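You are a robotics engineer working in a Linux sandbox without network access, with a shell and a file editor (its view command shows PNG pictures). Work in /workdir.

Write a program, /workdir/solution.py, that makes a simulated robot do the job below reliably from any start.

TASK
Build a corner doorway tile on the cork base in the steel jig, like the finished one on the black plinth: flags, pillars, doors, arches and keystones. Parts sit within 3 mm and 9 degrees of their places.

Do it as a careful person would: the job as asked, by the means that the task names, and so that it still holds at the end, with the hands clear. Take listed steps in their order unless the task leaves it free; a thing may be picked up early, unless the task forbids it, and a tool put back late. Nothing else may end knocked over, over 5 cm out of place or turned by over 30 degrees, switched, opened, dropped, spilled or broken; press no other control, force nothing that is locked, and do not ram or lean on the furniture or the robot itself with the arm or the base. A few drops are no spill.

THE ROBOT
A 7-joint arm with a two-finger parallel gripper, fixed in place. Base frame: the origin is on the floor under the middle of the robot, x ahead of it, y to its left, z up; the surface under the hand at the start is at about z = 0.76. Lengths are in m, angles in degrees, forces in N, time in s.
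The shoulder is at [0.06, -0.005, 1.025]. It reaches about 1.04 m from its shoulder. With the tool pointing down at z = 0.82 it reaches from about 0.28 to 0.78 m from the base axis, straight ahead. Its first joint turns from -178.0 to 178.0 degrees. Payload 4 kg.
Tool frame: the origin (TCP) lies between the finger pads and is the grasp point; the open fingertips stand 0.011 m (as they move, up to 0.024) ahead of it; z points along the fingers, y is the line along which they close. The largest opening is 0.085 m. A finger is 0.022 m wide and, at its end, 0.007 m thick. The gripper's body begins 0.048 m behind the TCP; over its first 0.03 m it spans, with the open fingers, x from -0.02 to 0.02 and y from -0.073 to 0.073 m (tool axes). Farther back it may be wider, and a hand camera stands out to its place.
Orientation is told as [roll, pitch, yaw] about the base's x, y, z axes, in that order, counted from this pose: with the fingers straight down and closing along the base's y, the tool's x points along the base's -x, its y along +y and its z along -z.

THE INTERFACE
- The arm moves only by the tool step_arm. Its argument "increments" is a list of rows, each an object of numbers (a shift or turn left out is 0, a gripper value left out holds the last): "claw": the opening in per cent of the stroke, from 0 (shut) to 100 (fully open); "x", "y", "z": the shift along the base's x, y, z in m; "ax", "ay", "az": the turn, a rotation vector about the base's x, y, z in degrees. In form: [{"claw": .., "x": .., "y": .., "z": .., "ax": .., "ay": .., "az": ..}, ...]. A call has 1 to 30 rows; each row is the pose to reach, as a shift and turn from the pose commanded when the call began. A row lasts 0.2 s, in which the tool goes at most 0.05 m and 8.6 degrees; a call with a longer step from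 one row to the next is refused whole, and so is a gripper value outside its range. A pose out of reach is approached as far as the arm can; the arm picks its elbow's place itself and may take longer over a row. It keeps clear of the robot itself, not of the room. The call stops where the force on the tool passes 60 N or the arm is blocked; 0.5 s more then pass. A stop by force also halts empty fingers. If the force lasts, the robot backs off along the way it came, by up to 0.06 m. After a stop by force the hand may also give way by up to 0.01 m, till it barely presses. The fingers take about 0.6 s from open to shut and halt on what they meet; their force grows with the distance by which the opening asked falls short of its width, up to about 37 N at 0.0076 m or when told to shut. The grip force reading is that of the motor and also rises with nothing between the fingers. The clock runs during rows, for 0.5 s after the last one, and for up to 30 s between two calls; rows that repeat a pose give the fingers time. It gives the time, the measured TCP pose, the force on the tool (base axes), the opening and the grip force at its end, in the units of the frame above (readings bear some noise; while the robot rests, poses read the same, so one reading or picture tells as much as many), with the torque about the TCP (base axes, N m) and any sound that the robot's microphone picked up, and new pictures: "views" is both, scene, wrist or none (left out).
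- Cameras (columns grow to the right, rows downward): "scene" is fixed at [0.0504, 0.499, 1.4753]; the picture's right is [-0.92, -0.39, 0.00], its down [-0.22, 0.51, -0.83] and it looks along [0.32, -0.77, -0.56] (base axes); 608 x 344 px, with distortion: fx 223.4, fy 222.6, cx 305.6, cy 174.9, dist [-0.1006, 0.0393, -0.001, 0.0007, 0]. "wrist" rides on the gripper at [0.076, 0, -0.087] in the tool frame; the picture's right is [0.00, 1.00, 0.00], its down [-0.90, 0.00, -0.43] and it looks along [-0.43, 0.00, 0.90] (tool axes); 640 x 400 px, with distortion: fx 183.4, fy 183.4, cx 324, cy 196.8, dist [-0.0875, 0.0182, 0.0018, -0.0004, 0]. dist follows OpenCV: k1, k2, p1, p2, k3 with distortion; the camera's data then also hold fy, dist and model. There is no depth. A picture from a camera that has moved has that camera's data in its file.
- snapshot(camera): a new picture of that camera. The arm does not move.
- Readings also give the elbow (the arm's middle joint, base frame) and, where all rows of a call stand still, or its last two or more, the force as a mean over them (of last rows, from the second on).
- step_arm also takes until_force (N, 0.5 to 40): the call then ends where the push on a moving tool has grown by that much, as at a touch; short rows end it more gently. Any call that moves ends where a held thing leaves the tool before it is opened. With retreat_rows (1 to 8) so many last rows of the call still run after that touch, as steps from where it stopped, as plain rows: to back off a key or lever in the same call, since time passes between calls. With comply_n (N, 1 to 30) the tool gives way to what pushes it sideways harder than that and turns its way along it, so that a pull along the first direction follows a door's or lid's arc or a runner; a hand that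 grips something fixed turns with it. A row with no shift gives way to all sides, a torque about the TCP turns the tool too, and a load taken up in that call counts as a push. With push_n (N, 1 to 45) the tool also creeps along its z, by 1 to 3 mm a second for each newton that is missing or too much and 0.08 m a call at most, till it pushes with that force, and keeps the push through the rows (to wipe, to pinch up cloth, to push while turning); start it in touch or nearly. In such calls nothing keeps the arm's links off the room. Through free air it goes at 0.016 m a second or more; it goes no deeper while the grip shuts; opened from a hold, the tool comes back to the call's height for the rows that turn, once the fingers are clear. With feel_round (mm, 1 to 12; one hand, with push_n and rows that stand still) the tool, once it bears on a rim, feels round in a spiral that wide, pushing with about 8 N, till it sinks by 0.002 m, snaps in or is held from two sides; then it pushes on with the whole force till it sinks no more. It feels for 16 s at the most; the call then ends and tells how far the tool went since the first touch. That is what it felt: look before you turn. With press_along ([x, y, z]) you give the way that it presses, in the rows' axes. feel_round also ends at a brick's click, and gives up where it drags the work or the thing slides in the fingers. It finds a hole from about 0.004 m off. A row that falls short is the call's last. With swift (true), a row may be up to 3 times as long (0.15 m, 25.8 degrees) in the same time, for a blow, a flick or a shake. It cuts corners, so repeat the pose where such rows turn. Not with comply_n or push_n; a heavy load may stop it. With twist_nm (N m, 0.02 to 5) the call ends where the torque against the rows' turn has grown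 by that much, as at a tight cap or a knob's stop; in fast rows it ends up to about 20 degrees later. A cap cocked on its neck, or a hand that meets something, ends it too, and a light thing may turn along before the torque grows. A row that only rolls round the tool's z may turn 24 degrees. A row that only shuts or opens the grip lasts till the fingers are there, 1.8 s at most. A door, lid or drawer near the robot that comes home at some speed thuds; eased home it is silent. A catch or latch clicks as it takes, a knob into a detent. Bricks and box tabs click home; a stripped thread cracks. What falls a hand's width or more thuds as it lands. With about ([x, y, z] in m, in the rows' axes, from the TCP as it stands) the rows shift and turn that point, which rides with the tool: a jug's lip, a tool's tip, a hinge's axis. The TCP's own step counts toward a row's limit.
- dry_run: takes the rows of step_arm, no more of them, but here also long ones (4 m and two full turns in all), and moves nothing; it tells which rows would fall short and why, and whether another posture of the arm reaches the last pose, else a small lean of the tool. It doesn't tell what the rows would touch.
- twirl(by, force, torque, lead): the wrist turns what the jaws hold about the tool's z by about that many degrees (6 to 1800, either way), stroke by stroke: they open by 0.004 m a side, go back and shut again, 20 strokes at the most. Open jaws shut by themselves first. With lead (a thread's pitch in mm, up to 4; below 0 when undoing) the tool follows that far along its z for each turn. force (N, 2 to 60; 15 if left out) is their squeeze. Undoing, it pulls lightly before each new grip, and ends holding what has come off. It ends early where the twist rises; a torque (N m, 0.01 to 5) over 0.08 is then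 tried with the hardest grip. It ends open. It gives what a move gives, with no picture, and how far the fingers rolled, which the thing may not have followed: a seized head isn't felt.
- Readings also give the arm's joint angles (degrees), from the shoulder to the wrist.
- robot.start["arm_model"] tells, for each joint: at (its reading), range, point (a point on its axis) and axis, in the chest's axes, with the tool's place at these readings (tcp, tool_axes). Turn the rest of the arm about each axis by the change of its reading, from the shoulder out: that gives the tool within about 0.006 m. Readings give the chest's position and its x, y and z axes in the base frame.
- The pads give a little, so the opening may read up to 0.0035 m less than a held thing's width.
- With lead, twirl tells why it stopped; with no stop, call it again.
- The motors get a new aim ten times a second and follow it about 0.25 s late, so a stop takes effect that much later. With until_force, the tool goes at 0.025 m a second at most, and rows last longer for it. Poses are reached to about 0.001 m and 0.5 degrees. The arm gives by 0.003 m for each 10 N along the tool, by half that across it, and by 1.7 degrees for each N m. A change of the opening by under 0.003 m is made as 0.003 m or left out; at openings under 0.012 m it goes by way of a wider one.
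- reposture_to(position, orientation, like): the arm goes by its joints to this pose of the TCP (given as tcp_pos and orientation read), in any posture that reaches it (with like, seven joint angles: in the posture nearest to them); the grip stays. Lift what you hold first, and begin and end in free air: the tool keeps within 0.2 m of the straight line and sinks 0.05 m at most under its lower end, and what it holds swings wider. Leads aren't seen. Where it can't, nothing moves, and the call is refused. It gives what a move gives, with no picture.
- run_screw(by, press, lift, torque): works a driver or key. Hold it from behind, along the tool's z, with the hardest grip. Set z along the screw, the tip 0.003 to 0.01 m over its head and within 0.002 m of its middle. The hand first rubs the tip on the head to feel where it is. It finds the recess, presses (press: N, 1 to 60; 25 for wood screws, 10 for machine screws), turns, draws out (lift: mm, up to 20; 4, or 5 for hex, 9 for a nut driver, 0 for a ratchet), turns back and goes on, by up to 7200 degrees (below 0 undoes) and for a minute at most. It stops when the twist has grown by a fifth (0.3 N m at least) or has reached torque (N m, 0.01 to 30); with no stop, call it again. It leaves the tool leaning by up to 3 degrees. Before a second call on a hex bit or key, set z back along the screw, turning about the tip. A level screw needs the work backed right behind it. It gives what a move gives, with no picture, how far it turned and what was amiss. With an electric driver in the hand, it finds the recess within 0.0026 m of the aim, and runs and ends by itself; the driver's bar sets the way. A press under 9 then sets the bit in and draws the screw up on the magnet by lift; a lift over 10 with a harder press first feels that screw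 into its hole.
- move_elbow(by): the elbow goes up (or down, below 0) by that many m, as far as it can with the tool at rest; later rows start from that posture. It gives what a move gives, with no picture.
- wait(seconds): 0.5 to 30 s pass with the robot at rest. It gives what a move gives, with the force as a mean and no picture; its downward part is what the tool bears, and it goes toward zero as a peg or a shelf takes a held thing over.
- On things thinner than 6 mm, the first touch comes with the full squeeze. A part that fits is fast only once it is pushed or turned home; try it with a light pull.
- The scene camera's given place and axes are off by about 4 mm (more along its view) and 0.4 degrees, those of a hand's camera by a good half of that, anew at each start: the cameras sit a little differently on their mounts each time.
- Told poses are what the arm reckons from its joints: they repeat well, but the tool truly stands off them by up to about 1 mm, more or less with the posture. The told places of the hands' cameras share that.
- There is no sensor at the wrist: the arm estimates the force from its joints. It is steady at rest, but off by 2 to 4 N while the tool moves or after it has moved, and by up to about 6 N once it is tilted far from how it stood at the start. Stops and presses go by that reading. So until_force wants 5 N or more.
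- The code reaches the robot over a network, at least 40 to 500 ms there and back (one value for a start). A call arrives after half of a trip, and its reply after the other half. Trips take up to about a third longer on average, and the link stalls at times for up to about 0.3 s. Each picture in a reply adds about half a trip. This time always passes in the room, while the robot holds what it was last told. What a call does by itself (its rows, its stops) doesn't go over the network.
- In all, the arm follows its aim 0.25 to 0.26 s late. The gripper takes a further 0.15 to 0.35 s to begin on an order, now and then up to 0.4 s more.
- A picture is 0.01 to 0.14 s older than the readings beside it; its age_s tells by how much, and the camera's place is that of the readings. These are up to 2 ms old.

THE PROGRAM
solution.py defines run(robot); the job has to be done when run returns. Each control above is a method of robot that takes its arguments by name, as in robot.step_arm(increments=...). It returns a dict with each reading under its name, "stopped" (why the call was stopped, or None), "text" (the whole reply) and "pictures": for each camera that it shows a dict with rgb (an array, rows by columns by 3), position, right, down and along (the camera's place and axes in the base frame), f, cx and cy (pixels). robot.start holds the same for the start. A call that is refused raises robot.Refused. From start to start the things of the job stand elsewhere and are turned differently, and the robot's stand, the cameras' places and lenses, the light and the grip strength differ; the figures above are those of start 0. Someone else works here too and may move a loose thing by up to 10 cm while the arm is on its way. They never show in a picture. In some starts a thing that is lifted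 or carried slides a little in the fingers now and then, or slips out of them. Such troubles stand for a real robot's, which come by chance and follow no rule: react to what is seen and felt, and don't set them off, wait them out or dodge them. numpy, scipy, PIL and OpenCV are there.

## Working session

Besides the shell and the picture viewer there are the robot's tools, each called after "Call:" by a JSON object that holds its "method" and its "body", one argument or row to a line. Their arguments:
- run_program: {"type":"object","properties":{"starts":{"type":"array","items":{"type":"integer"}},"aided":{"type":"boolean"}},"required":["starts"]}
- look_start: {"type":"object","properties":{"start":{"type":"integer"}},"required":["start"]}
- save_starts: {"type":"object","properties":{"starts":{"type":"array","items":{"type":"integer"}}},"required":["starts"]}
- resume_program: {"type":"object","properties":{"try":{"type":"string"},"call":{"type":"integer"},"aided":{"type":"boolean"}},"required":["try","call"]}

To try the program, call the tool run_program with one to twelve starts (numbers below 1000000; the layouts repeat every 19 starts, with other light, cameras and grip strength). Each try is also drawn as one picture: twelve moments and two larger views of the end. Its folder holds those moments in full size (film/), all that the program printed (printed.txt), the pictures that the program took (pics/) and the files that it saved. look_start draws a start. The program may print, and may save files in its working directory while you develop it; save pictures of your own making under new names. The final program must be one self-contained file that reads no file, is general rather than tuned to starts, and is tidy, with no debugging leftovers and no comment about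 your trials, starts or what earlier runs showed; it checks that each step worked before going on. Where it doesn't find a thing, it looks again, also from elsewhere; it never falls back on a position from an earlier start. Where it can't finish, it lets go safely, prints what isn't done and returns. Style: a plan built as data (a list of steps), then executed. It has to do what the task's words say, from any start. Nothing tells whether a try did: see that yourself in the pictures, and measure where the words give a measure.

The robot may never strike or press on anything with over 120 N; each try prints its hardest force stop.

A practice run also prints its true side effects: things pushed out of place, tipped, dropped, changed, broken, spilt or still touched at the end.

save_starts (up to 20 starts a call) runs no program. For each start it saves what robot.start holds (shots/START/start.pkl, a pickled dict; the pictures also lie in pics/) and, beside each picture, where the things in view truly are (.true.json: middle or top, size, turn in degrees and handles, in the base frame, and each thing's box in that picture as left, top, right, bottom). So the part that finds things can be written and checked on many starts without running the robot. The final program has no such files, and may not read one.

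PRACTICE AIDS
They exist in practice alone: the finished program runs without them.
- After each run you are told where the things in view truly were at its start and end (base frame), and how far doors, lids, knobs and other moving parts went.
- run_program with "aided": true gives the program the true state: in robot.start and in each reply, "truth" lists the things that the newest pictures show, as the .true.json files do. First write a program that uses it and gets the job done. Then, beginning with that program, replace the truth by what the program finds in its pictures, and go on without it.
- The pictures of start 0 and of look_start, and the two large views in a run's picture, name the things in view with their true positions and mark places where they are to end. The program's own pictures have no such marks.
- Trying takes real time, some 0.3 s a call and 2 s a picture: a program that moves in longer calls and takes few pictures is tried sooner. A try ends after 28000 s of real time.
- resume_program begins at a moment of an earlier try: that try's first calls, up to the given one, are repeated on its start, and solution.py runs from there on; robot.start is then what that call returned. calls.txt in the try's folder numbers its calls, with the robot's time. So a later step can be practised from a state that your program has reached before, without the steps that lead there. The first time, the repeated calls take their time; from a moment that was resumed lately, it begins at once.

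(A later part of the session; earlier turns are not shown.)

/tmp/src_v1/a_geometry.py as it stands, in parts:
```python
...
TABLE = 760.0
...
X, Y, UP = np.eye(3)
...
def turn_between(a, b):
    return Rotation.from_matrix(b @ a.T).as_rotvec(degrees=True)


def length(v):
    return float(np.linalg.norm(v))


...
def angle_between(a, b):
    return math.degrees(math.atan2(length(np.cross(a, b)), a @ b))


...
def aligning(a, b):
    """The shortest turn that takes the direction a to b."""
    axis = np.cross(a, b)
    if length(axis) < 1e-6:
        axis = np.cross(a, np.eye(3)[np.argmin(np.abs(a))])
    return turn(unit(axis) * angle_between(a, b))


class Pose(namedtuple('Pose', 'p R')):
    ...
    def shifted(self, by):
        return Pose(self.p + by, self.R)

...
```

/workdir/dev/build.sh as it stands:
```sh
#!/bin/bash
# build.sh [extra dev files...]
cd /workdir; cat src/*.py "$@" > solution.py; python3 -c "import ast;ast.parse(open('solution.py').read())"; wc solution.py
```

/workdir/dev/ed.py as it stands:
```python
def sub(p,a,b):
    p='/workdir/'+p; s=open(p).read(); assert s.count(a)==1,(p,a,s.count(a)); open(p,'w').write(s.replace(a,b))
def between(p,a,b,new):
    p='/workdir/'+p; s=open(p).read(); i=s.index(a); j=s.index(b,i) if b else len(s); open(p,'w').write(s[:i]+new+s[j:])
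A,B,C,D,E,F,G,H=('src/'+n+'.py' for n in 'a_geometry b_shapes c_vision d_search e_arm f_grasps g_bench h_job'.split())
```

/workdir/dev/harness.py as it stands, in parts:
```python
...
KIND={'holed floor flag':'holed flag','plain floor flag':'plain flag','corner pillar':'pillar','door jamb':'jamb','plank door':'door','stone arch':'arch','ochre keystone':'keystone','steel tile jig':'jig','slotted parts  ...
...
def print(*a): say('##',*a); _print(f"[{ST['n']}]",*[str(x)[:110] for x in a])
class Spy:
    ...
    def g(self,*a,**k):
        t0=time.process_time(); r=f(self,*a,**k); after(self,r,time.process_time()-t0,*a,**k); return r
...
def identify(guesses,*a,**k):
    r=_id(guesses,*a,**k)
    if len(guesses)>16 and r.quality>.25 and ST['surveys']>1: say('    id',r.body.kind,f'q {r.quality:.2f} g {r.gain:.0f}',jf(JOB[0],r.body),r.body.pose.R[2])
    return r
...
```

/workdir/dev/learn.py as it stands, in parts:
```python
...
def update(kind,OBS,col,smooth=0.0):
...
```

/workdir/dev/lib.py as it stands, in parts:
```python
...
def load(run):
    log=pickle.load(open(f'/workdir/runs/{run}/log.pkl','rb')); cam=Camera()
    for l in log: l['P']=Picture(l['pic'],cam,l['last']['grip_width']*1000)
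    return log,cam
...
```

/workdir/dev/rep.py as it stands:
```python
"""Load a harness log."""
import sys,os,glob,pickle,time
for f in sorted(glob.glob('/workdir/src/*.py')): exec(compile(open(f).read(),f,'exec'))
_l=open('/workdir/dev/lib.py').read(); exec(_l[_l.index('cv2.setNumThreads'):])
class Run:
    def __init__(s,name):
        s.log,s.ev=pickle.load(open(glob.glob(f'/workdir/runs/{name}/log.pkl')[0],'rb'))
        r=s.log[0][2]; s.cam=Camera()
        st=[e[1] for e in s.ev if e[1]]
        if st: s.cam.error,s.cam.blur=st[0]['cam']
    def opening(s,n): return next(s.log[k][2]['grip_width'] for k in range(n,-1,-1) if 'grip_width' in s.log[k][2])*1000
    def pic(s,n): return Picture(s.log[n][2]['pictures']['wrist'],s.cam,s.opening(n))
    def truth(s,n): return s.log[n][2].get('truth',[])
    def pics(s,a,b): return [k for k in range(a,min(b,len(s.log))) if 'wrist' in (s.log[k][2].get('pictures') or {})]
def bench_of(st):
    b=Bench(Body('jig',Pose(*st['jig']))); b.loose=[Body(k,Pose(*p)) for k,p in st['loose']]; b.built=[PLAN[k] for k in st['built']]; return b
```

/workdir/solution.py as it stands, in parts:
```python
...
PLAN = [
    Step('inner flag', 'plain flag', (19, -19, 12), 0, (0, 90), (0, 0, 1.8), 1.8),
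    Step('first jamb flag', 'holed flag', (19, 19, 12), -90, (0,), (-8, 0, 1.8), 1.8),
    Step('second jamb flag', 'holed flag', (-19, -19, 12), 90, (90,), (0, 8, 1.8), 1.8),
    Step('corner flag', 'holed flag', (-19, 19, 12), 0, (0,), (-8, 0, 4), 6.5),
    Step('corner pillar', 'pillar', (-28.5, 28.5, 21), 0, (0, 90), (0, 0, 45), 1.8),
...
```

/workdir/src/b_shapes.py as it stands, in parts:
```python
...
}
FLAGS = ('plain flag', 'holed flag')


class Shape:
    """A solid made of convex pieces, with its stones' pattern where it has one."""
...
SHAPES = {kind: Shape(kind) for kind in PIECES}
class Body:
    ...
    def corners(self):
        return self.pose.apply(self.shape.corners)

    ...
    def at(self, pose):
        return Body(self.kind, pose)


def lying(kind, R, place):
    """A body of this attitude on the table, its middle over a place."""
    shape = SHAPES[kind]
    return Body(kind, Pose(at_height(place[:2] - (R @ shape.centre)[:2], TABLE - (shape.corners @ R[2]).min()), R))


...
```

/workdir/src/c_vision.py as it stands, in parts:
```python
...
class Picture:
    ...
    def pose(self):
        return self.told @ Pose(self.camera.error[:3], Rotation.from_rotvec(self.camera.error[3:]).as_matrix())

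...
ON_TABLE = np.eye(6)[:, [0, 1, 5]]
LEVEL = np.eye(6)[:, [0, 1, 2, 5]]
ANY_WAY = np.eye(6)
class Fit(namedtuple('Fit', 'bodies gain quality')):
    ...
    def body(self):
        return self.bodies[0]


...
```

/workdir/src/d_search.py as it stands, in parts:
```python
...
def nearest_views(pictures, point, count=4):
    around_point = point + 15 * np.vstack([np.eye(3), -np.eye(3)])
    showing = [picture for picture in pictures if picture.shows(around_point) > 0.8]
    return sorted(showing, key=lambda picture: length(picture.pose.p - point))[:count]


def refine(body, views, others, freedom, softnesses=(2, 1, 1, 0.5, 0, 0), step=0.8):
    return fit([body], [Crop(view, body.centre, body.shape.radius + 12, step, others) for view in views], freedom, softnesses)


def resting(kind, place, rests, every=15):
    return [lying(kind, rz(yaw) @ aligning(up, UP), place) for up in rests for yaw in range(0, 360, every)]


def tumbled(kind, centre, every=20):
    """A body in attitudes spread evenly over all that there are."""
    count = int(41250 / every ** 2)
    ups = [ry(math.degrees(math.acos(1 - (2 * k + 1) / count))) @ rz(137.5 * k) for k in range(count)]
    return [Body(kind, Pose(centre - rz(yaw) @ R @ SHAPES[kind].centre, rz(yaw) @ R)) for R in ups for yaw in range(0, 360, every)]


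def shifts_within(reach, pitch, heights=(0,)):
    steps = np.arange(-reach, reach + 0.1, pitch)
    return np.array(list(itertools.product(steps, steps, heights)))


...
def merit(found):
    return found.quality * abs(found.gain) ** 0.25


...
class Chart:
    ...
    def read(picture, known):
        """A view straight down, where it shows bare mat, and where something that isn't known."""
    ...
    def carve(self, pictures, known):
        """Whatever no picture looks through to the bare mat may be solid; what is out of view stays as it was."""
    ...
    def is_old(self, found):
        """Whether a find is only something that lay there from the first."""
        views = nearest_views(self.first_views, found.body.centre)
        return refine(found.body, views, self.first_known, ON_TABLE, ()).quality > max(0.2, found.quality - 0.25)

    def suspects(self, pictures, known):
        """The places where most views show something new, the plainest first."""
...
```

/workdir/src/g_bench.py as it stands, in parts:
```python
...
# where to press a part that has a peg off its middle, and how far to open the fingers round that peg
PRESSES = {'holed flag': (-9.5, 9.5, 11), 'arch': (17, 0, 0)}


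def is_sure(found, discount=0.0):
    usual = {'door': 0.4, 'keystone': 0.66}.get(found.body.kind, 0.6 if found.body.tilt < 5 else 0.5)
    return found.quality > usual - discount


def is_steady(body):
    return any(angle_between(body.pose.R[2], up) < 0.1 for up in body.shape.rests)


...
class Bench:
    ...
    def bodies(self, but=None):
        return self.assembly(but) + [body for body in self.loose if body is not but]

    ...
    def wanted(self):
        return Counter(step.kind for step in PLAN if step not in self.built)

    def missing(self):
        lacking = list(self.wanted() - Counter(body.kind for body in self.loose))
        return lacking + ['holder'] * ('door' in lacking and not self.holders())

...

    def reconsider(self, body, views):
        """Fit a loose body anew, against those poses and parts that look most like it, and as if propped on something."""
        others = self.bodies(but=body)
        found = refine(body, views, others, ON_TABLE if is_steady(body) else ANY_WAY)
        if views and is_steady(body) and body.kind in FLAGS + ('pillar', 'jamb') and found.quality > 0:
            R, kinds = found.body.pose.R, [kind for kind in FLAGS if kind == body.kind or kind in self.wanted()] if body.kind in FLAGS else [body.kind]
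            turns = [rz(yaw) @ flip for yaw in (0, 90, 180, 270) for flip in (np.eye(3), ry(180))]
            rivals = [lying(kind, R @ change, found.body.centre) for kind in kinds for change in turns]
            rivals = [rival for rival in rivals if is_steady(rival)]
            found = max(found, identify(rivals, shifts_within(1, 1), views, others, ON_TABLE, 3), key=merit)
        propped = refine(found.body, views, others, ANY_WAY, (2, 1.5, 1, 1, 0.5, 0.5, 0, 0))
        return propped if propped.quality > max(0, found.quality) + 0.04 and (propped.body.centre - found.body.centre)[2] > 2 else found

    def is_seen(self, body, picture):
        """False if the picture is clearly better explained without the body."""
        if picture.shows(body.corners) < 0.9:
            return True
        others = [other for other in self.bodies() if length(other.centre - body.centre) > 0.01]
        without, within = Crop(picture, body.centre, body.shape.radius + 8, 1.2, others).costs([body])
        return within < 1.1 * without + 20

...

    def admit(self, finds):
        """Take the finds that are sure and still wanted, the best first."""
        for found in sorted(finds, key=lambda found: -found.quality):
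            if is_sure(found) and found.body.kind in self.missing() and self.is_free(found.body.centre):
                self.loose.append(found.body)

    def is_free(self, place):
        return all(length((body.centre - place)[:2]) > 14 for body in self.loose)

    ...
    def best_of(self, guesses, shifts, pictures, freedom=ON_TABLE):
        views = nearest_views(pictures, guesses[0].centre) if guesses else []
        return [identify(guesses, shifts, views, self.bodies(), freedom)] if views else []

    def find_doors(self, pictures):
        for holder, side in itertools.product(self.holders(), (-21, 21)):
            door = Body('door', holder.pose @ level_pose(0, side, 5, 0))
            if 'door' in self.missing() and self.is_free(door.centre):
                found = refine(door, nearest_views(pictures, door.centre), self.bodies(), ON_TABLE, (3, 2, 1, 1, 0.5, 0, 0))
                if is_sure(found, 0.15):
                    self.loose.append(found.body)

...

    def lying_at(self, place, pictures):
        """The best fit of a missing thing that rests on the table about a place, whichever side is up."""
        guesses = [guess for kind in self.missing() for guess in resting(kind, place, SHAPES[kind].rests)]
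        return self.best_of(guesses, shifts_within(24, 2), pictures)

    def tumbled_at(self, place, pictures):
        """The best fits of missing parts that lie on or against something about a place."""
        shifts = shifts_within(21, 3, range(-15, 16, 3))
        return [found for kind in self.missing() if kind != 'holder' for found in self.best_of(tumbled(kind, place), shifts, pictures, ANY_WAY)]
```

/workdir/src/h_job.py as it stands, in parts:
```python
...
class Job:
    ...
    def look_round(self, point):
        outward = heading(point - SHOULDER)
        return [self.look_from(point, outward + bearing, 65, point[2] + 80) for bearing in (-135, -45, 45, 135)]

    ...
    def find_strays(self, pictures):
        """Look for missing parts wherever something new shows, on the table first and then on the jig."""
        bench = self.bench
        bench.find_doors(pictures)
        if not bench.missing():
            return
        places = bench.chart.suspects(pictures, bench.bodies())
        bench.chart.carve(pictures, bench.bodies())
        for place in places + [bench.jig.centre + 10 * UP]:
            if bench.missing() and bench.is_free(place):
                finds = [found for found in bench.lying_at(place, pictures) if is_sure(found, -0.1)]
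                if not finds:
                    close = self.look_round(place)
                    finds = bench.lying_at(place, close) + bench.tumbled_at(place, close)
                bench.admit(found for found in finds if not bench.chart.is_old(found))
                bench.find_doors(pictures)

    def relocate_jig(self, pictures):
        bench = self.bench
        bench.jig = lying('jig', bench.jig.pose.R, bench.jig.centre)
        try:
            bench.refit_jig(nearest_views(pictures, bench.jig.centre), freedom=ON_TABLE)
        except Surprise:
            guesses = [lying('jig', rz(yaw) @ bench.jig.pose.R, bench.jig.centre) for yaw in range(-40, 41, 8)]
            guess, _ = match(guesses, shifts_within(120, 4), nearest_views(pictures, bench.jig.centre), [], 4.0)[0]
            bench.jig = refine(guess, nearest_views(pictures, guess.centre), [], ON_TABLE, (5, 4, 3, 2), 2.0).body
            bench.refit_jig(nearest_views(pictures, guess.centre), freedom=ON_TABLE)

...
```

```bash
cd /workdir && export OMP_NUM_THREADS=1 OPENBLAS_NUM_THREADS=1 && cat > /tmp/e1.py <<'E'
exec(open('/workdir/dev/ed.py').read())
between(G,"    def reconsider(self, body, views):","    def is_seen(",'''    def reconsider(self, body, views):
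        """Fit a loose body anew, against those poses and parts that look most like it, and as if propped on something."""
        others = self.bodies(but=body)
        found = refine(body, views, others, ON_TABLE if is_steady(body) else ANY_WAY)
        if views and is_steady(body) and body.kind not in ('door', 'holder') and found.quality > 0:
            kinds = [kind for kind in FLAGS if kind == body.kind or kind in self.wanted()] if body.kind in FLAGS else [body.kind]
            rivals = [rival for kind in kinds for rival in quarter_turned(found.body, kind)]
            rival = identify(rivals, shifts_within(1, 1), views, others, ON_TABLE, 12 if body.kind == 'keystone' else 3)
            found = rival if merit(rival) > 1.01 * merit(found) else found
        propped = refine(found.body, views, others, ANY_WAY, (2, 1.5, 1, 1, 0.5, 0.5, 0, 0))
        return propped if propped.quality > max(0, found.quality) + 0.04 and (propped.body.centre - found.body.centre)[2] > 2 else found

''')
sub(D,'''def tumbled(kind, centre, every=20):''','''def quarter_turned(body, kind):
    """A part of some kind in the place of a body, in each attitude that is steady and about whole quarter turns from the body's."""
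    floor = body.corners[:, 2].min() - TABLE
    for R, up in itertools.product(body.pose.R @ Rotation.create_group('O').as_matrix(), SHAPES[kind].rests):
        if angle_between(R[2], up) < 25:
            turned = lying(kind, aligning(R @ up, UP) @ R, body.centre)
            yield turned.at(turned.pose.shifted(floor * UP))


def tumbled(kind, centre, every=20):''')
between(G,"    def lying_at(self, place, pictures):","    def tumbled_at(",'''    def lying_at(self, place, pictures):
        """The best fits of missing things that rest about a place, on the table or on the jig, whichever side is up."""
        guesses = [guess for kind in self.missing() for guess in resting(kind, place, SHAPES[kind].rests)]
        floors = FLOORS if length((place - self.jig.centre)[:2]) < 70 else FLOORS[:1]
        return [found for floor in floors for found in self.best_of(guesses, shifts_within(24, 2, [floor]), pictures)]

''')
sub(G,"""PRESSES = {'holed flag': (-9.5, 9.5, 11), 'arch': (17, 0, 0)}
""","""PRESSES = {'holed flag': (-9.5, 9.5, 11), 'arch': (17, 0, 0)}
# the heights at which a fallen part may rest: the table, the jig's plate, the cork and the flags
FLOORS = (0, 6.4, 12, 19.6)
""")
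sub(G,'''    def admit(self, finds):''','''    def admit(self, finds, discount=0.0):''')
sub(G,'''            if is_sure(found) and found.body.kind in self.missing() and self.is_free''','''            if is_sure(found, discount) and found.body.kind in self.missing() and self.is_free''')
between(H,"        places = bench.chart.suspects(pictures, bench.bodies())","    def relocate_jig(",'''        places, doubtful = bench.chart.suspects(pictures, bench.bodies()), []
        bench.chart.carve(pictures, bench.bodies())
        for place in places + [bench.jig.centre + 10 * UP]:
            if bench.missing() and bench.is_free(place):
                finds = [found for found in bench.lying_at(place, pictures) if is_sure(found, -0.1)]
                if not finds:
                    close = self.look_round(place)
                    finds = bench.lying_at(place, close) + bench.tumbled_at(place, close)
                finds = [found for found in finds if is_sure(found, 0.12) and not bench.chart.is_old(found)]
                bench.admit(finds)
                bench.find_doors(pictures)
                doubtful += finds
        bench.admit(doubtful, 0.12)

''')
E
python3 /tmp/e1.py; cat > dev/exam.py <<'E'
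"""exam.py KINDS RUN...: replay the close examinations before each grasp."""
exec(open('/workdir/dev/rep.py').read())
kinds=sys.argv[1].split(',')
for name in sys.argv[2:]:
    R=Run(name)
    for e in R.ev:
        if e[0]!='examine' or not any(k in e[2][0] for k in kinds): continue
        st=e[1]; b=bench_of(st); got=Body(e[2][0],Pose(*e[2][1])); part=min(b.loose,key=lambda x:length(x.centre-got.centre))
        ns=R.pics(0,st['n']+1)[-3:]; views=nearest_views([R.pic(n) for n in ns],part.centre); t0=time.time()
        own=refine(part,views,b.bodies(but=part),ON_TABLE if is_steady(part) else ANY_WAY); f=b.reconsider(part,views)
        T=[t for n in ns for t in R.truth(n) if KIND.get(t['name'])==f.body.kind]
        t=min(T,key=lambda t:length(np.array(t['centre'])*1000-f.body.centre)) if T else None
        d=length(turn_between(got.pose.R,f.body.pose.R))
        print(name,st['n'],f.body.kind,f'own {own.quality:.2f} -> {f.quality:.2f} turned {d:.0f} tilt {f.body.tilt:.0f}',t and f"truth {t['tilt']} d {length(np.array(t['centre'])*1000-f.body.centre):.1f}",f'{time.time()-t0:.1f}s','<<<<' if t and abs(t['tilt']-f.body.tilt)>8 else '',flush=True)
    del R
E
(python3 dev/exam.py keystone 022_start347 022_start342 022_start344 022_start354 019_start321 019_start322 > /tmp/x1.txt &  python3 dev/exam.py keystone 019_start324 019_start331 019_start336 019_start355 018_start308 018_start314 018_start316 018_start317 018_start318 018_start320 018_start328 018_start329 > /tmp/x2.txt; wait); cat /tmp/x1.txt /tmp/x2.txt
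```

```text
022_start347 714 keystone own 0.84 -> 0.84 turned 0 tilt 0 truth 0 d 0.7 0.5s 
022_start347 774 keystone own 0.81 -> 0.81 turned 0 tilt 102 truth 0 d 2.2 0.2s <<<<
022_start347 793 keystone own 0.71 -> 0.81 turned 80 tilt 80 truth 78 d 0.4 0.5s 
022_start347 839 keystone own 0.69 -> 0.77 turned 80 tilt 80 truth 78 d 0.4 0.7s 
022_start347 885 keystone own 0.71 -> 0.78 turned 80 tilt 80 truth 78 d 0.2 0.8s 
022_start347 929 keystone own 0.70 -> 0.78 turned 80 tilt 80 truth 78 d 0.3 0.5s 
022_start347 970 keystone own 0.71 -> 0.79 turned 80 tilt 80 truth 78 d 0.6 0.5s 
022_start347 1014 keystone own 0.69 -> 0.78 turned 80 tilt 80 truth 78 d 0.2 0.5s 
022_start347 1060 keystone own 0.69 -> 0.77 turned 80 tilt 80 truth 78 d 0.7 0.6s 
022_start347 1101 keystone own 0.70 -> 0.77 turned 80 tilt 80 truth 78 d 0.2 0.6s 
022_start347 1143 keystone own 0.71 -> 0.79 turned 80 tilt 80 truth 78 d 0.1 0.5s 
022_start347 1187 keystone own 0.71 -> 0.78 turned 80 tilt 80 truth 78 d 0.4 0.5s 
022_start347 1226 keystone own 0.68 -> 0.77 turned 80 tilt 80 truth 78 d 0.2 0.5s 
022_start347 1274 keystone own 0.71 -> 0.78 turned 80 tilt 80 truth 78 d 0.6 0.5s 
022_start347 1318 keystone own 0.69 -> 0.78 turned 80 tilt 80 truth 78 d 0.3 0.5s 
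022_start342 643 keystone own 0.85 -> 0.85 turned 0 tilt 0 truth 0 d 0.7 0.9s 
022_start342 705 keystone own 0.85 -> 0.85 turned 0 tilt 80 truth 78 d 1.2 0.7s 
022_start342 720 keystone own 0.86 -> 0.86 turned 0 tilt 0 truth 0 d 1.2 0.5s 
022_start342 744 keystone own 0.83 -> 0.83 turned 0 tilt 80 truth 78 d 1.0 0.6s 
022_start342 761 keystone own 0.86 -> 0.86 turned 0 tilt 0 truth 0 d 1.3 0.6s 
022_start344 678 keystone own 0.84 -> 0.84 turned 0 tilt 0 truth 0 d 0.7 0.5s 
022_start344 704 keystone own 0.85 -> 0.85 turned 0 tilt 0 truth 0 d 0.6 0.5s 
022_start354 667 keystone own 0.70 -> 0.70 turned 0 tilt 0 truth 0 d 0.3 0.5s 
022_start354 720 keystone own 0.81 -> 0.81 turned 0 tilt 0 truth 0 d 1.2 0.6s 
022_start354 736 keystone own 0.81 -> 0.81 turned 0 tilt 0 truth 0 d 0.1 0.6s 
019_start321 329 keystone own 0.83 -> 0.83 turned 0 tilt 0 truth 0 d 1.0 0.8s 
019_start321 354 keystone own 0.84 -> 0.84 turned 0 tilt 0 truth 0 d 0.2 0.5s 
019_start322 350 keystone own 0.83 -> 0.83 turned 0 tilt 0 truth 0 d 0.7 0.5s 
019_start322 373 keystone own 0.84 -> 0.84 turned 0 tilt 0 truth 0 d 0.4 0.6s 
019_start324 338 keystone own 0.85 -> 0.85 turned 0 tilt 0 truth 0 d 1.8 0.5s 
019_start324 363 keystone own 0.85 -> 0.85 turned 0 tilt 0 truth 0 d 1.4 0.7s 
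019_start331 381 keystone own 0.86 -> 0.86 turned 0 tilt 0 truth 0 d 0.8 0.5s 
019_start331 408 keystone own 0.85 -> 0.85 turned 0 tilt 0 truth 0 d 0.9 0.7s 
019_start336 352 keystone own 0.85 -> 0.85 turned 0 tilt 0 truth 0 d 0.8 0.5s 
019_start336 375 keystone own 0.84 -> 0.84 turned 0 tilt 0 truth 0 d 0.3 0.5s 
019_start355 410 keystone own 0.82 -> 0.82 turned 0 tilt 0 truth 0 d 0.4 0.5s 
019_start355 439 keystone own 0.81 -> 0.81 turned 0 tilt 0 truth 0 d 0.9 0.5s 
018_start308 675 keystone own 0.87 -> 0.87 turned 0 tilt 0 truth 0 d 1.7 0.5s 
018_start308 700 keystone own 0.87 -> 0.87 turned 0 tilt 0 truth 0 d 0.5 0.5s 
018_start314 670 keystone own 0.84 -> 0.84 turned 0 tilt 0 truth 0 d 0.4 0.9s 
018_start314 693 keystone own 0.83 -> 0.83 turned 0 tilt 0 truth 0 d 1.0 0.7s 
018_start314 756 keystone own 0.85 -> 0.85 turned 0 tilt 0 truth 0 d 1.2 0.5s 
018_start316 629 keystone own 0.84 -> 0.84 turned 0 tilt 0 truth 0 d 2.1 0.5s 
018_start316 646 keystone own 0.83 -> 0.83 turned 0 tilt 0 truth 0 d 1.6 0.5s 
018_start316 671 keystone own 0.71 -> 0.71 turned 0 tilt 0 truth 0 d 1.3 0.7s 
018_start316 722 keystone own 0.80 -> 0.80 turned 0 tilt 80 truth 78 d 1.8 0.9s 
018_start316 740 keystone own 0.81 -> 0.81 turned 0 tilt 80 truth 78 d 1.5 0.8s 
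018_start316 759 keystone own 0.83 -> 0.83 turned 0 tilt 0 truth 0 d 1.6 0.6s 
018_start318 906 keystone own 0.86 -> 0.86 turned 0 tilt 0 truth 0 d 0.5 0.5s 
018_start318 930 keystone own 0.85 -> 0.85 turned 0 tilt 0 truth 0 d 0.5 0.5s 
018_start318 983 keystone own 0.84 -> 0.84 turned 0 tilt 0 truth 0 d 1.2 0.5s 
018_start320 773 keystone own 0.82 -> 0.82 turned 0 tilt 0 truth 0 d 0.9 0.6s 
018_start320 916 keystone own 0.83 -> 0.83 turned 0 tilt 0 truth 0 d 0.5 0.8s 
018_start320 943 keystone own 0.82 -> 0.82 turned 0 tilt 0 truth 0 d 1.1 0.4s 
018_start320 958 keystone own 0.83 -> 0.83 turned 0 tilt 0 truth 0 d 0.8 0.5s 
018_start328 667 keystone own 0.85 -> 0.85 turned 0 tilt 0 truth 0 d 1.0 0.5s 
018_start328 688 keystone own 0.84 -> 0.84 turned 1 tilt 0 truth 0 d 1.0 0.4s 
018_start328 743 keystone own 0.82 -> 0.82 turned 0 tilt 90 truth 90 d 0.4 0.5s 
018_start328 759 keystone own 0.83 -> 0.83 turned 0 tilt 90 truth 90 d 1.2 0.5s 
018_start328 776 keystone own 0.85 -> 0.85 turned 0 tilt 0 truth 0 d 0.3 0.5s 
018_start329 698 keystone own 0.83 -> 0.83 turned 0 tilt 0 truth 0 d 0.7 0.8s 
018_start329 719 keystone own 0.80 -> 0.80 turned 0 tilt 0 truth 0 d 0.9 0.4s 
018_start329 771 keystone own 0.80 -> 0.80 turned 0 tilt 0 truth 0 d 0.7 0.4s 
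018_start329 826 keystone own 0.81 -> 0.81 turned 0 tilt 0 truth 0 d 0.9 0.5s 
```

```bash
cd /workdir && awk -F'[][ ]' '$2>=705 && $2<=800' runs/022_start347/diag.txt | grep -v " sits " | cut -c1-230
```

```text
[706 1535s]   jig q 0.86 [0.  0.3 0.2] 0.1 z -0.0
[708 1538s] == first keystone 0.1s at [ 110. -111.    8.] r 426 up [0. 0. 1.] slack 7 direct lean 0
[714 1550s]   examine q 0.84 moved [0.2 0.2 0. ] 0.1 truth d [ 0.7 -0.1  0. ] yaw -0.6 tilt 0
[717 1556s]   took w 20.9 hold-nominal [-0.1  0.   0.1]
[718 1561s] DROP keystone row 16 of 21 at [ 13.  14. 141.]
[719 1562s] ## first keystone: DROP TEST
[751 1612s]   jig q 0.86 [ 0.1 -0.2  0. ] -0.0 z 0.0
[759 1632s]   jig q 0.84 [ 0.   0.  -0.4] 0.1 z -0.4
[759 1632s]   suspects [19. -3. 27.] [-191.  117.    7.] [-1. 37. 33.] [-43. -16.  38.] [-18.  -1.  50.] [ -5. -30.  23.]
[767 1657s]     id keystone q 0.44 g 1209 [23. -3. 11.] [ 0. -1.  0.]
[767 1657s]     id keystone q 0.77 g 2772 [22. -4. 30.] [ 1.  -0.1 -0.1]
[767 1657s] survey 24s cpu missing [] built 11 cam [ 1.6  2.2  1.1 -0.1  0.1  0.1] 1.10 [('key', 22, -4, 30, 97)]
[767 1657s] == first keystone 1.1s at [22. -4. 30.] r 554 up [ 1.  -0.1 -0.1] slack 4 turn: close [0. 1. 0.] slants 40 57 -> up [0. 0. 1.] at [120.   0.   8.]
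[774 1687s]   examine q 0.81 moved [ 0.7 -0.1  1. ] 6.3 truth d [-1.3  0.6 -1.6] yaw 2.4 tilt 0
[780 1699s]   took w 20.9 hold-nominal [0.  0.  0.4]
[783 1709s]   hold same [0. 0.] -0.0 to seat [-119.9   28.2  -70.2] truth d [1.2 0.4 0.6] yaw -2.3 tilt 101
[787 1716s] == first keystone 0.1s at [120.   0.   8.] r 533 up [0. 0. 1.] slack 7 direct lean 0
[793 1726s]   examine q 0.71 moved [2.6 0.5 0. ] 0.8 truth d [-0.  -0.3 -1. ] yaw -179.2 tilt 78
[796 1732s]   took w 21.2 hold-nominal [0.1 0.  0.1]
[798 1736s]   jig q 0.87 [ 0.  -0.3 -0.3] 0.1 z -0.7
[798 1736s]   hold CHANGED [0.2 1.4] 1.0 to seat [ 0.3  0.1 27.5] truth d [-0.  -0.3  1.2] yaw 177.9 tilt 77
```

```bash
cd /workdir && export OMP_NUM_THREADS=1 OPENBLAS_NUM_THREADS=1 && cat > /tmp/e2.py <<'E'
exec(open('/workdir/dev/ed.py').read())
sub(G,"""# the heights at which a fallen part may rest: the table, the jig's plate, the cork and the flags
FLOORS = (0, 6.4, 12, 19.6)
""","")
sub(B,"""FLAGS = ('plain flag', 'holed flag')
""","""FLAGS = ('plain flag', 'holed flag')
# the heights at which a part may come to rest: the table, the jig's plate, the cork and the flags
FLOORS = (0, 6.4, 12, 19.6)
""")
sub(D,"""    floor = body.corners[:, 2].min() - TABLE
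""","""    floor = min(FLOORS, key=lambda height: abs(body.corners[:, 2].min() - TABLE - height))
""")
sub(G,"if views and is_steady(body) and body.kind not in","if views and body.kind not in")
sub(G,"found = rival if merit(rival) > 1.01 * merit(found) else found","found = rival if merit(rival) > (1.01 if is_steady(body) else 0.98) * merit(found) else found")
sub(G,"""            rival = identify(rivals, shifts_within(1, 1), views, others, ON_TABLE, 12 if body.kind == 'keystone' else 3)
""","""            rival = identify(rivals or [found.body], shifts_within(1, 1), views, others, ON_TABLE, 12 if body.kind == 'keystone' else 3)
""")
E
python3 /tmp/e2.py; (python3 dev/exam.py a,e,i 022_start347 022_start342 022_start344 022_start354 018_start308 018_start314 > /tmp/x1.txt &  python3 dev/exam.py a,e,i 022_start348 022_start351 018_start316 018_start317 018_start318 018_start320 018_start328 018_start329 > /tmp/x2.txt; wait); cat /tmp/x1.txt /tmp/x2.txt | wc -l; cat /tmp/x1.txt /tmp/x2.txt | grep -v "turned [01] tilt" ; cat /tmp/x1.txt /tmp/x2.txt | grep "<<<<"; cat /tmp/x1.txt /tmp/x2.txt | awk '{print $(NF)}' | sort -n | tail -3
```

```text
268
022_start347 793 keystone own 0.71 -> 0.81 turned 80 tilt 80 truth 78 d 0.4 0.6s 
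022_start347 839 keystone own 0.69 -> 0.77 turned 80 tilt 80 truth 78 d 0.4 0.5s 
022_start347 885 keystone own 0.71 -> 0.78 turned 80 tilt 80 truth 78 d 0.2 0.5s 
022_start347 929 keystone own 0.70 -> 0.78 turned 80 tilt 80 truth 78 d 0.3 0.5s 
022_start347 970 keystone own 0.71 -> 0.79 turned 80 tilt 80 truth 78 d 0.6 0.5s 
022_start347 1014 keystone own 0.69 -> 0.78 turned 80 tilt 80 truth 78 d 0.2 0.5s 
022_start347 1060 keystone own 0.69 -> 0.77 turned 80 tilt 80 truth 78 d 0.7 0.5s 
022_start347 1101 keystone own 0.70 -> 0.77 turned 80 tilt 80 truth 78 d 0.2 0.5s 
022_start347 1143 keystone own 0.71 -> 0.79 turned 80 tilt 80 truth 78 d 0.1 0.5s 
022_start347 1187 keystone own 0.71 -> 0.78 turned 80 tilt 80 truth 78 d 0.4 0.5s 
022_start347 1226 keystone own 0.68 -> 0.77 turned 80 tilt 80 truth 78 d 0.2 0.5s 
022_start347 1274 keystone own 0.71 -> 0.78 turned 80 tilt 80 truth 78 d 0.6 0.5s 
022_start347 1318 keystone own 0.69 -> 0.78 turned 80 tilt 80 truth 78 d 0.3 0.5s 
018_start308 190 holed flag own 0.67 -> 0.83 turned 8 tilt 8 truth 10 d 1.9 0.8s 
018_start308 257 holed flag own 0.78 -> 0.87 turned 9 tilt 9 truth 11 d 1.8 0.9s 
022_start347 774 keystone own 0.81 -> 0.81 turned 0 tilt 102 truth 0 d 2.2 0.8s <<<<
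1.0s
1.0s
1.1s
```

```bash
cd /workdir && export OMP_NUM_THREADS=1 OPENBLAS_NUM_THREADS=1 && cat > /tmp/t2.py <<'E'
exec(open('/workdir/dev/rep.py').read())
R=Run('022_start347')
for t in R.truth(R.pics(0,775)[-1]):
    if t['name'] in KIND: print({k:v for k,v in t.items() if k in('name','centre','size','foot_top_z','tilt')})
e=[e for e in R.ev if e[0]=='examine' and e[1]['n']==774][0]
st=e[1]; b=bench_of(st); got=Body(e[2][0],Pose(*e[2][1])); part=min(b.loose,key=lambda x:length(x.centre-got.centre))
ns=R.pics(0,st['n']+1)[-3:]; views=nearest_views([R.pic(n) for n in ns],part.centre)
o=b.bodies(but=part)
for r in quarter_turned(got,'keystone'):
    f=refine(r,views,o,ON_TABLE); g=refine(r,views,o,LEVEL)
    print(f'{r.tilt:.0f} {f.quality:.3f} {f.gain:.0f} | {g.quality:.3f}',g.body.centre-got.centre)
E
python3 /tmp/t2.py
```

```text
{'name': 'holed floor flag', 'centre': [0.289, -0.544, 0.776], 'size': [0.037, 0.037, 0.009], 'tilt': 0, 'foot_top_z': [0.772, 0.781]}
{'name': 'holed floor flag', 'centre': [0.25, -0.544, 0.776], 'size': [0.037, 0.037, 0.009], 'tilt': 0, 'foot_top_z': [0.772, 0.781]}
{'name': 'holed floor flag', 'centre': [0.289, -0.506, 0.776], 'size': [0.037, 0.037, 0.009], 'tilt': 0, 'foot_top_z': [0.772, 0.781]}
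{'name': 'plain floor flag', 'centre': [0.251, -0.506, 0.776], 'size': [0.037, 0.037, 0.009], 'tilt': 0, 'foot_top_z': [0.772, 0.781]}
{'name': 'corner pillar', 'centre': [0.299, -0.554, 0.819], 'size': [0.019, 0.019, 0.076], 'tilt': 0, 'foot_top_z': [0.781, 0.857]}
{'name': 'door jamb', 'centre': [0.298, -0.497, 0.809], 'size': [0.019, 0.019, 0.056], 'tilt': 0, 'foot_top_z': [0.781, 0.837]}
{'name': 'door jamb', 'centre': [0.241, -0.554, 0.809], 'size': [0.019, 0.019, 0.056], 'tilt': 0, 'foot_top_z': [0.781, 0.837]}
{'name': 'plank door', 'centre': [0.27, -0.554, 0.811], 'size': [0.044, 0.006, 0.06], 'tilt': 0, 'foot_top_z': [0.781, 0.841]}
{'name': 'plank door', 'centre': [0.299, -0.525, 0.811], 'size': [0.044, 0.006, 0.06], 'tilt': 0, 'foot_top_z': [0.781, 0.841]}
{'name': 'stone arch', 'centre': [0.262, -0.554, 0.843], 'size': [0.06, 0.019, 0.028], 'tilt': 0, 'foot_top_z': [0.829, 0.857]}
{'name': 'stone arch', 'centre': [0.298, -0.517, 0.843], 'size': [0.06, 0.019, 0.028], 'tilt': 0, 'foot_top_z': [0.829, 0.857]}
{'name': 'ochre keystone', 'centre': [0.247, -0.521, 0.789], 'size': [0.018, 0.021, 0.017], 'tilt': 0, 'foot_top_z': [0.781, 0.798]}
{'name': 'ochre keystone', 'centre': [0.478, -0.592, 0.768], 'size': [0.018, 0.021, 0.017], 'tilt': 0, 'foot_top_z': [0.76, 0.777]}
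{'name': 'steel tile jig', 'centre': [0.27, -0.525, 0.777], 'size': [0.12, 0.12, 0.033], 'tilt': 0, 'foot_top_z': [0.76, 0.793]}
{'name': 'slotted parts holder', 'centre': [0.058, -0.494, 0.769], 'size': [0.06, 0.086, 0.019], 'tilt': 0, 'foot_top_z': [0.76, 0.779]}
80 0.686 2033 | 0.792 [-0.58  0.21 -0.7 ]
80 0.686 2033 | 0.792 [-0.58  0.21 -0.7 ]
80 0.672 1897 | 0.720 [-1.15  0.45  0.25]
80 0.672 1897 | 0.720 [-1.15  0.45  0.25]
180 0.535 1433 | 0.569 [-0.24  1.02  0.13]
90 0.647 1801 | 0.646 [-0.74  1.09 -0.76]
90 0.647 1801 | 0.646 [-0.74  1.09 -0.76]
0 0.574 1669 | 0.580 [-0.22  0.91 -1.33]
90 0.636 1781 | 0.636 [-1.01  0.54 -0.91]
0 0.574 1669 | 0.580 [-0.22  0.91 -1.33]
180 0.535 1433 | 0.569 [-0.24  1.02  0.13]
90 0.636 1781 | 0.636 [-1.01  0.54 -0.91]
80 0.545 1519 | 0.594 [ 0.03  1.13 -0.23]
0 0.776 2281 | 0.830 [-0.89  0.28 -1.21]
90 0.640 1785 | 0.643 [-0.63  0.94  0.34]
90 0.640 1785 | 0.643 [-0.63  0.94  0.34]
180 0.661 1903 | 0.707 [-0.38  0.14  0.14]
80 0.541 1558 | 0.612 [-0.18  0.59  0.16]
80 0.541 1558 | 0.612 [-0.18  0.59  0.16]
80 0.545 1519 | 0.594 [ 0.03  1.13 -0.23]
0 0.776 2281 | 0.830 [-0.89  0.28 -1.21]
180 0.661 1903 | 0.707 [-0.38  0.14  0.14]
90 0.631 1740 | 0.639 [-1.01  0.97 -1.46]
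90 0.631 1740 | 0.639 [-1.01  0.97 -1.46]
```

```bash
cd /workdir && export OMP_NUM_THREADS=1 OPENBLAS_NUM_THREADS=1 && cat > /tmp/t3.py <<'E'
import pickle,glob
from collections import Counter
C=Counter()
for f in sorted(glob.glob('/workdir/runs/0[12][8912]_*/log.pkl')):
    if f.split('/')[3][:3] not in('018','021','022'): continue
    log,ev=pickle.load(open(f,'rb'))
    S=set()
    for l in log:
        for t in l[2].get('truth') or []:
            z=t.get('foot_top_z',[0])[0]
            if .762<z<.779 and t['tilt'] in (0,78,90,180) and any(k in t['name'] for k in('flag','pillar','jamb','door','arch','keystone')): S.add((t['name'],z,t['tilt']))
    C.update(S); del log
for k,v in sorted(C.items()): print(k,v)
E
python3 /tmp/t3.py; sed -i 's/FLOORS = (0, 6.4, 12, 19.6)/FLOORS = (0, 6.4, 12, 21)/' src/b_shapes.py; python3 dev/exam.py keystone 022_start347 | head -3
```

```text
('corner pillar', 0.763, 90) 1
('corner pillar', 0.774, 90) 1
('corner pillar', 0.777, 0) 1
('corner pillar', 0.778, 0) 2
('door jamb', 0.77, 0) 1
('door jamb', 0.771, 0) 1
('door jamb', 0.773, 90) 1
('door jamb', 0.774, 0) 1
('door jamb', 0.774, 90) 1
('door jamb', 0.776, 0) 1
('door jamb', 0.778, 0) 1
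('holed floor flag', 0.772, 0) 13
('holed floor flag', 0.773, 90) 1
('holed floor flag', 0.774, 0) 7
('holed floor flag', 0.774, 90) 1
('holed floor flag', 0.775, 0) 6
('holed floor flag', 0.775, 90) 1
('holed floor flag', 0.776, 0) 1
('holed floor flag', 0.776, 90) 1
('holed floor flag', 0.777, 0) 5
('holed floor flag', 0.778, 0) 4
('holed floor flag', 0.778, 90) 1
('ochre keystone', 0.77, 78) 1
('ochre keystone', 0.771, 78) 2
('ochre keystone', 0.772, 78) 1
('ochre keystone', 0.774, 90) 1
('ochre keystone', 0.775, 0) 1
('ochre keystone', 0.775, 90) 1
('plain floor flag', 0.772, 0) 14
('plank door', 0.765, 0) 14
('plank door', 0.773, 90) 3
('plank door', 0.774, 0) 1
('plank door', 0.774, 90) 4
('plank door', 0.775, 0) 4
('plank door', 0.776, 0) 6
('plank door', 0.778, 0) 1
('stone arch', 0.766, 90) 1
('stone arch', 0.768, 90) 1
('stone arch', 0.773, 90) 1
('stone arch', 0.774, 90) 1
('stone arch', 0.775, 0) 2
('stone arch', 0.776, 0) 1
('stone arch', 0.778, 0) 1
022_start347 714 keystone own 0.84 -> 0.84 turned 0 tilt 0 truth 0 d 0.7 0.9s 
022_start347 774 keystone own 0.81 -> 0.82 turned 102 tilt 0 truth 0 d 0.7 1.3s 
022_start347 793 keystone own 0.71 -> 0.81 turned 80 tilt 80 truth 78 d 0.4 0.9s Traceback (most recent call last):
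  File "/workdir/dev/exam.py", line 14, in <module>
    print(name,st['n'],f.body.kind,f'own {own.quality:.2f} -> {f.quality:.2f} turned {d:.0f} tilt {f.body.tilt:.0f}',t and f"truth {t['tilt']} d {length(np.array(t['centre'])*1000-f.body.centre):.1f}",f'{time.time()-t0:.1f}s','<<<<' if t and abs(t['tilt']-f.body.tilt)>8 else '',flush=True)
    ~~~~~^^^^^^^^^^^^^^^^^^^^^^^^^^^^^^^^^^^^^^^^^^^^^^^^^^^^^^^^^^^^^^^^^^^^^^^^^^^^^^^^^^^^^^^^^^^^^^^^^^^^^^^^^^^^^^^^^^^^^^^^^^^^^^^^^^^^^^^^^^^^^^^^^^^^^^^^^^^^^^^^^^^^^^^^^^^^^^^^^^^^^^^^^^^^^^^^^^^^^^^^^^^^^^^^^^^^^^^^^^^^^^^^^^^^^^^^^^^^^^^^^^^^^^^^^^^^^^^^^^^^^^^^^^^^^^^^^^^^^^^^^
BrokenPipeError: [Errno 32] Broken pipe
Exception ignored on flushing sys.stdout:
BrokenPipeError: [Errno 32] Broken pipe
```

```bash
cd /workdir && export OMP_NUM_THREADS=1 OPENBLAS_NUM_THREADS=1 && cat > /tmp/e3.py <<'E'
p='/workdir/src/a_geometry.py'; s=open(p).read()
open(p,'w').write('''"""Build a corner doorway tile on the cork base in the steel jig.

The hand camera finds the jig and the parts by fitting drawn models of them to its pictures. PLAN lists the parts
in the order in which they go in. Each is looked at closely, taken, measured in the fingers, lowered onto its seat
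by touch, and then checked by sight. After any surprise the bench is looked over anew; a part that has fallen is
stood upright again before it is seated.

Lengths are in mm, angles in degrees and forces in N; poses are in the robot's base frame unless said otherwise.
"""
'''+s)
E
python3 /tmp/e3.py; dev/build.sh dev/harness.py; python3 -c "import runpy;runpy.run_path('solution.py')" && echo ok
```

```text
  1926  10894 105360 solution.py
ok
```

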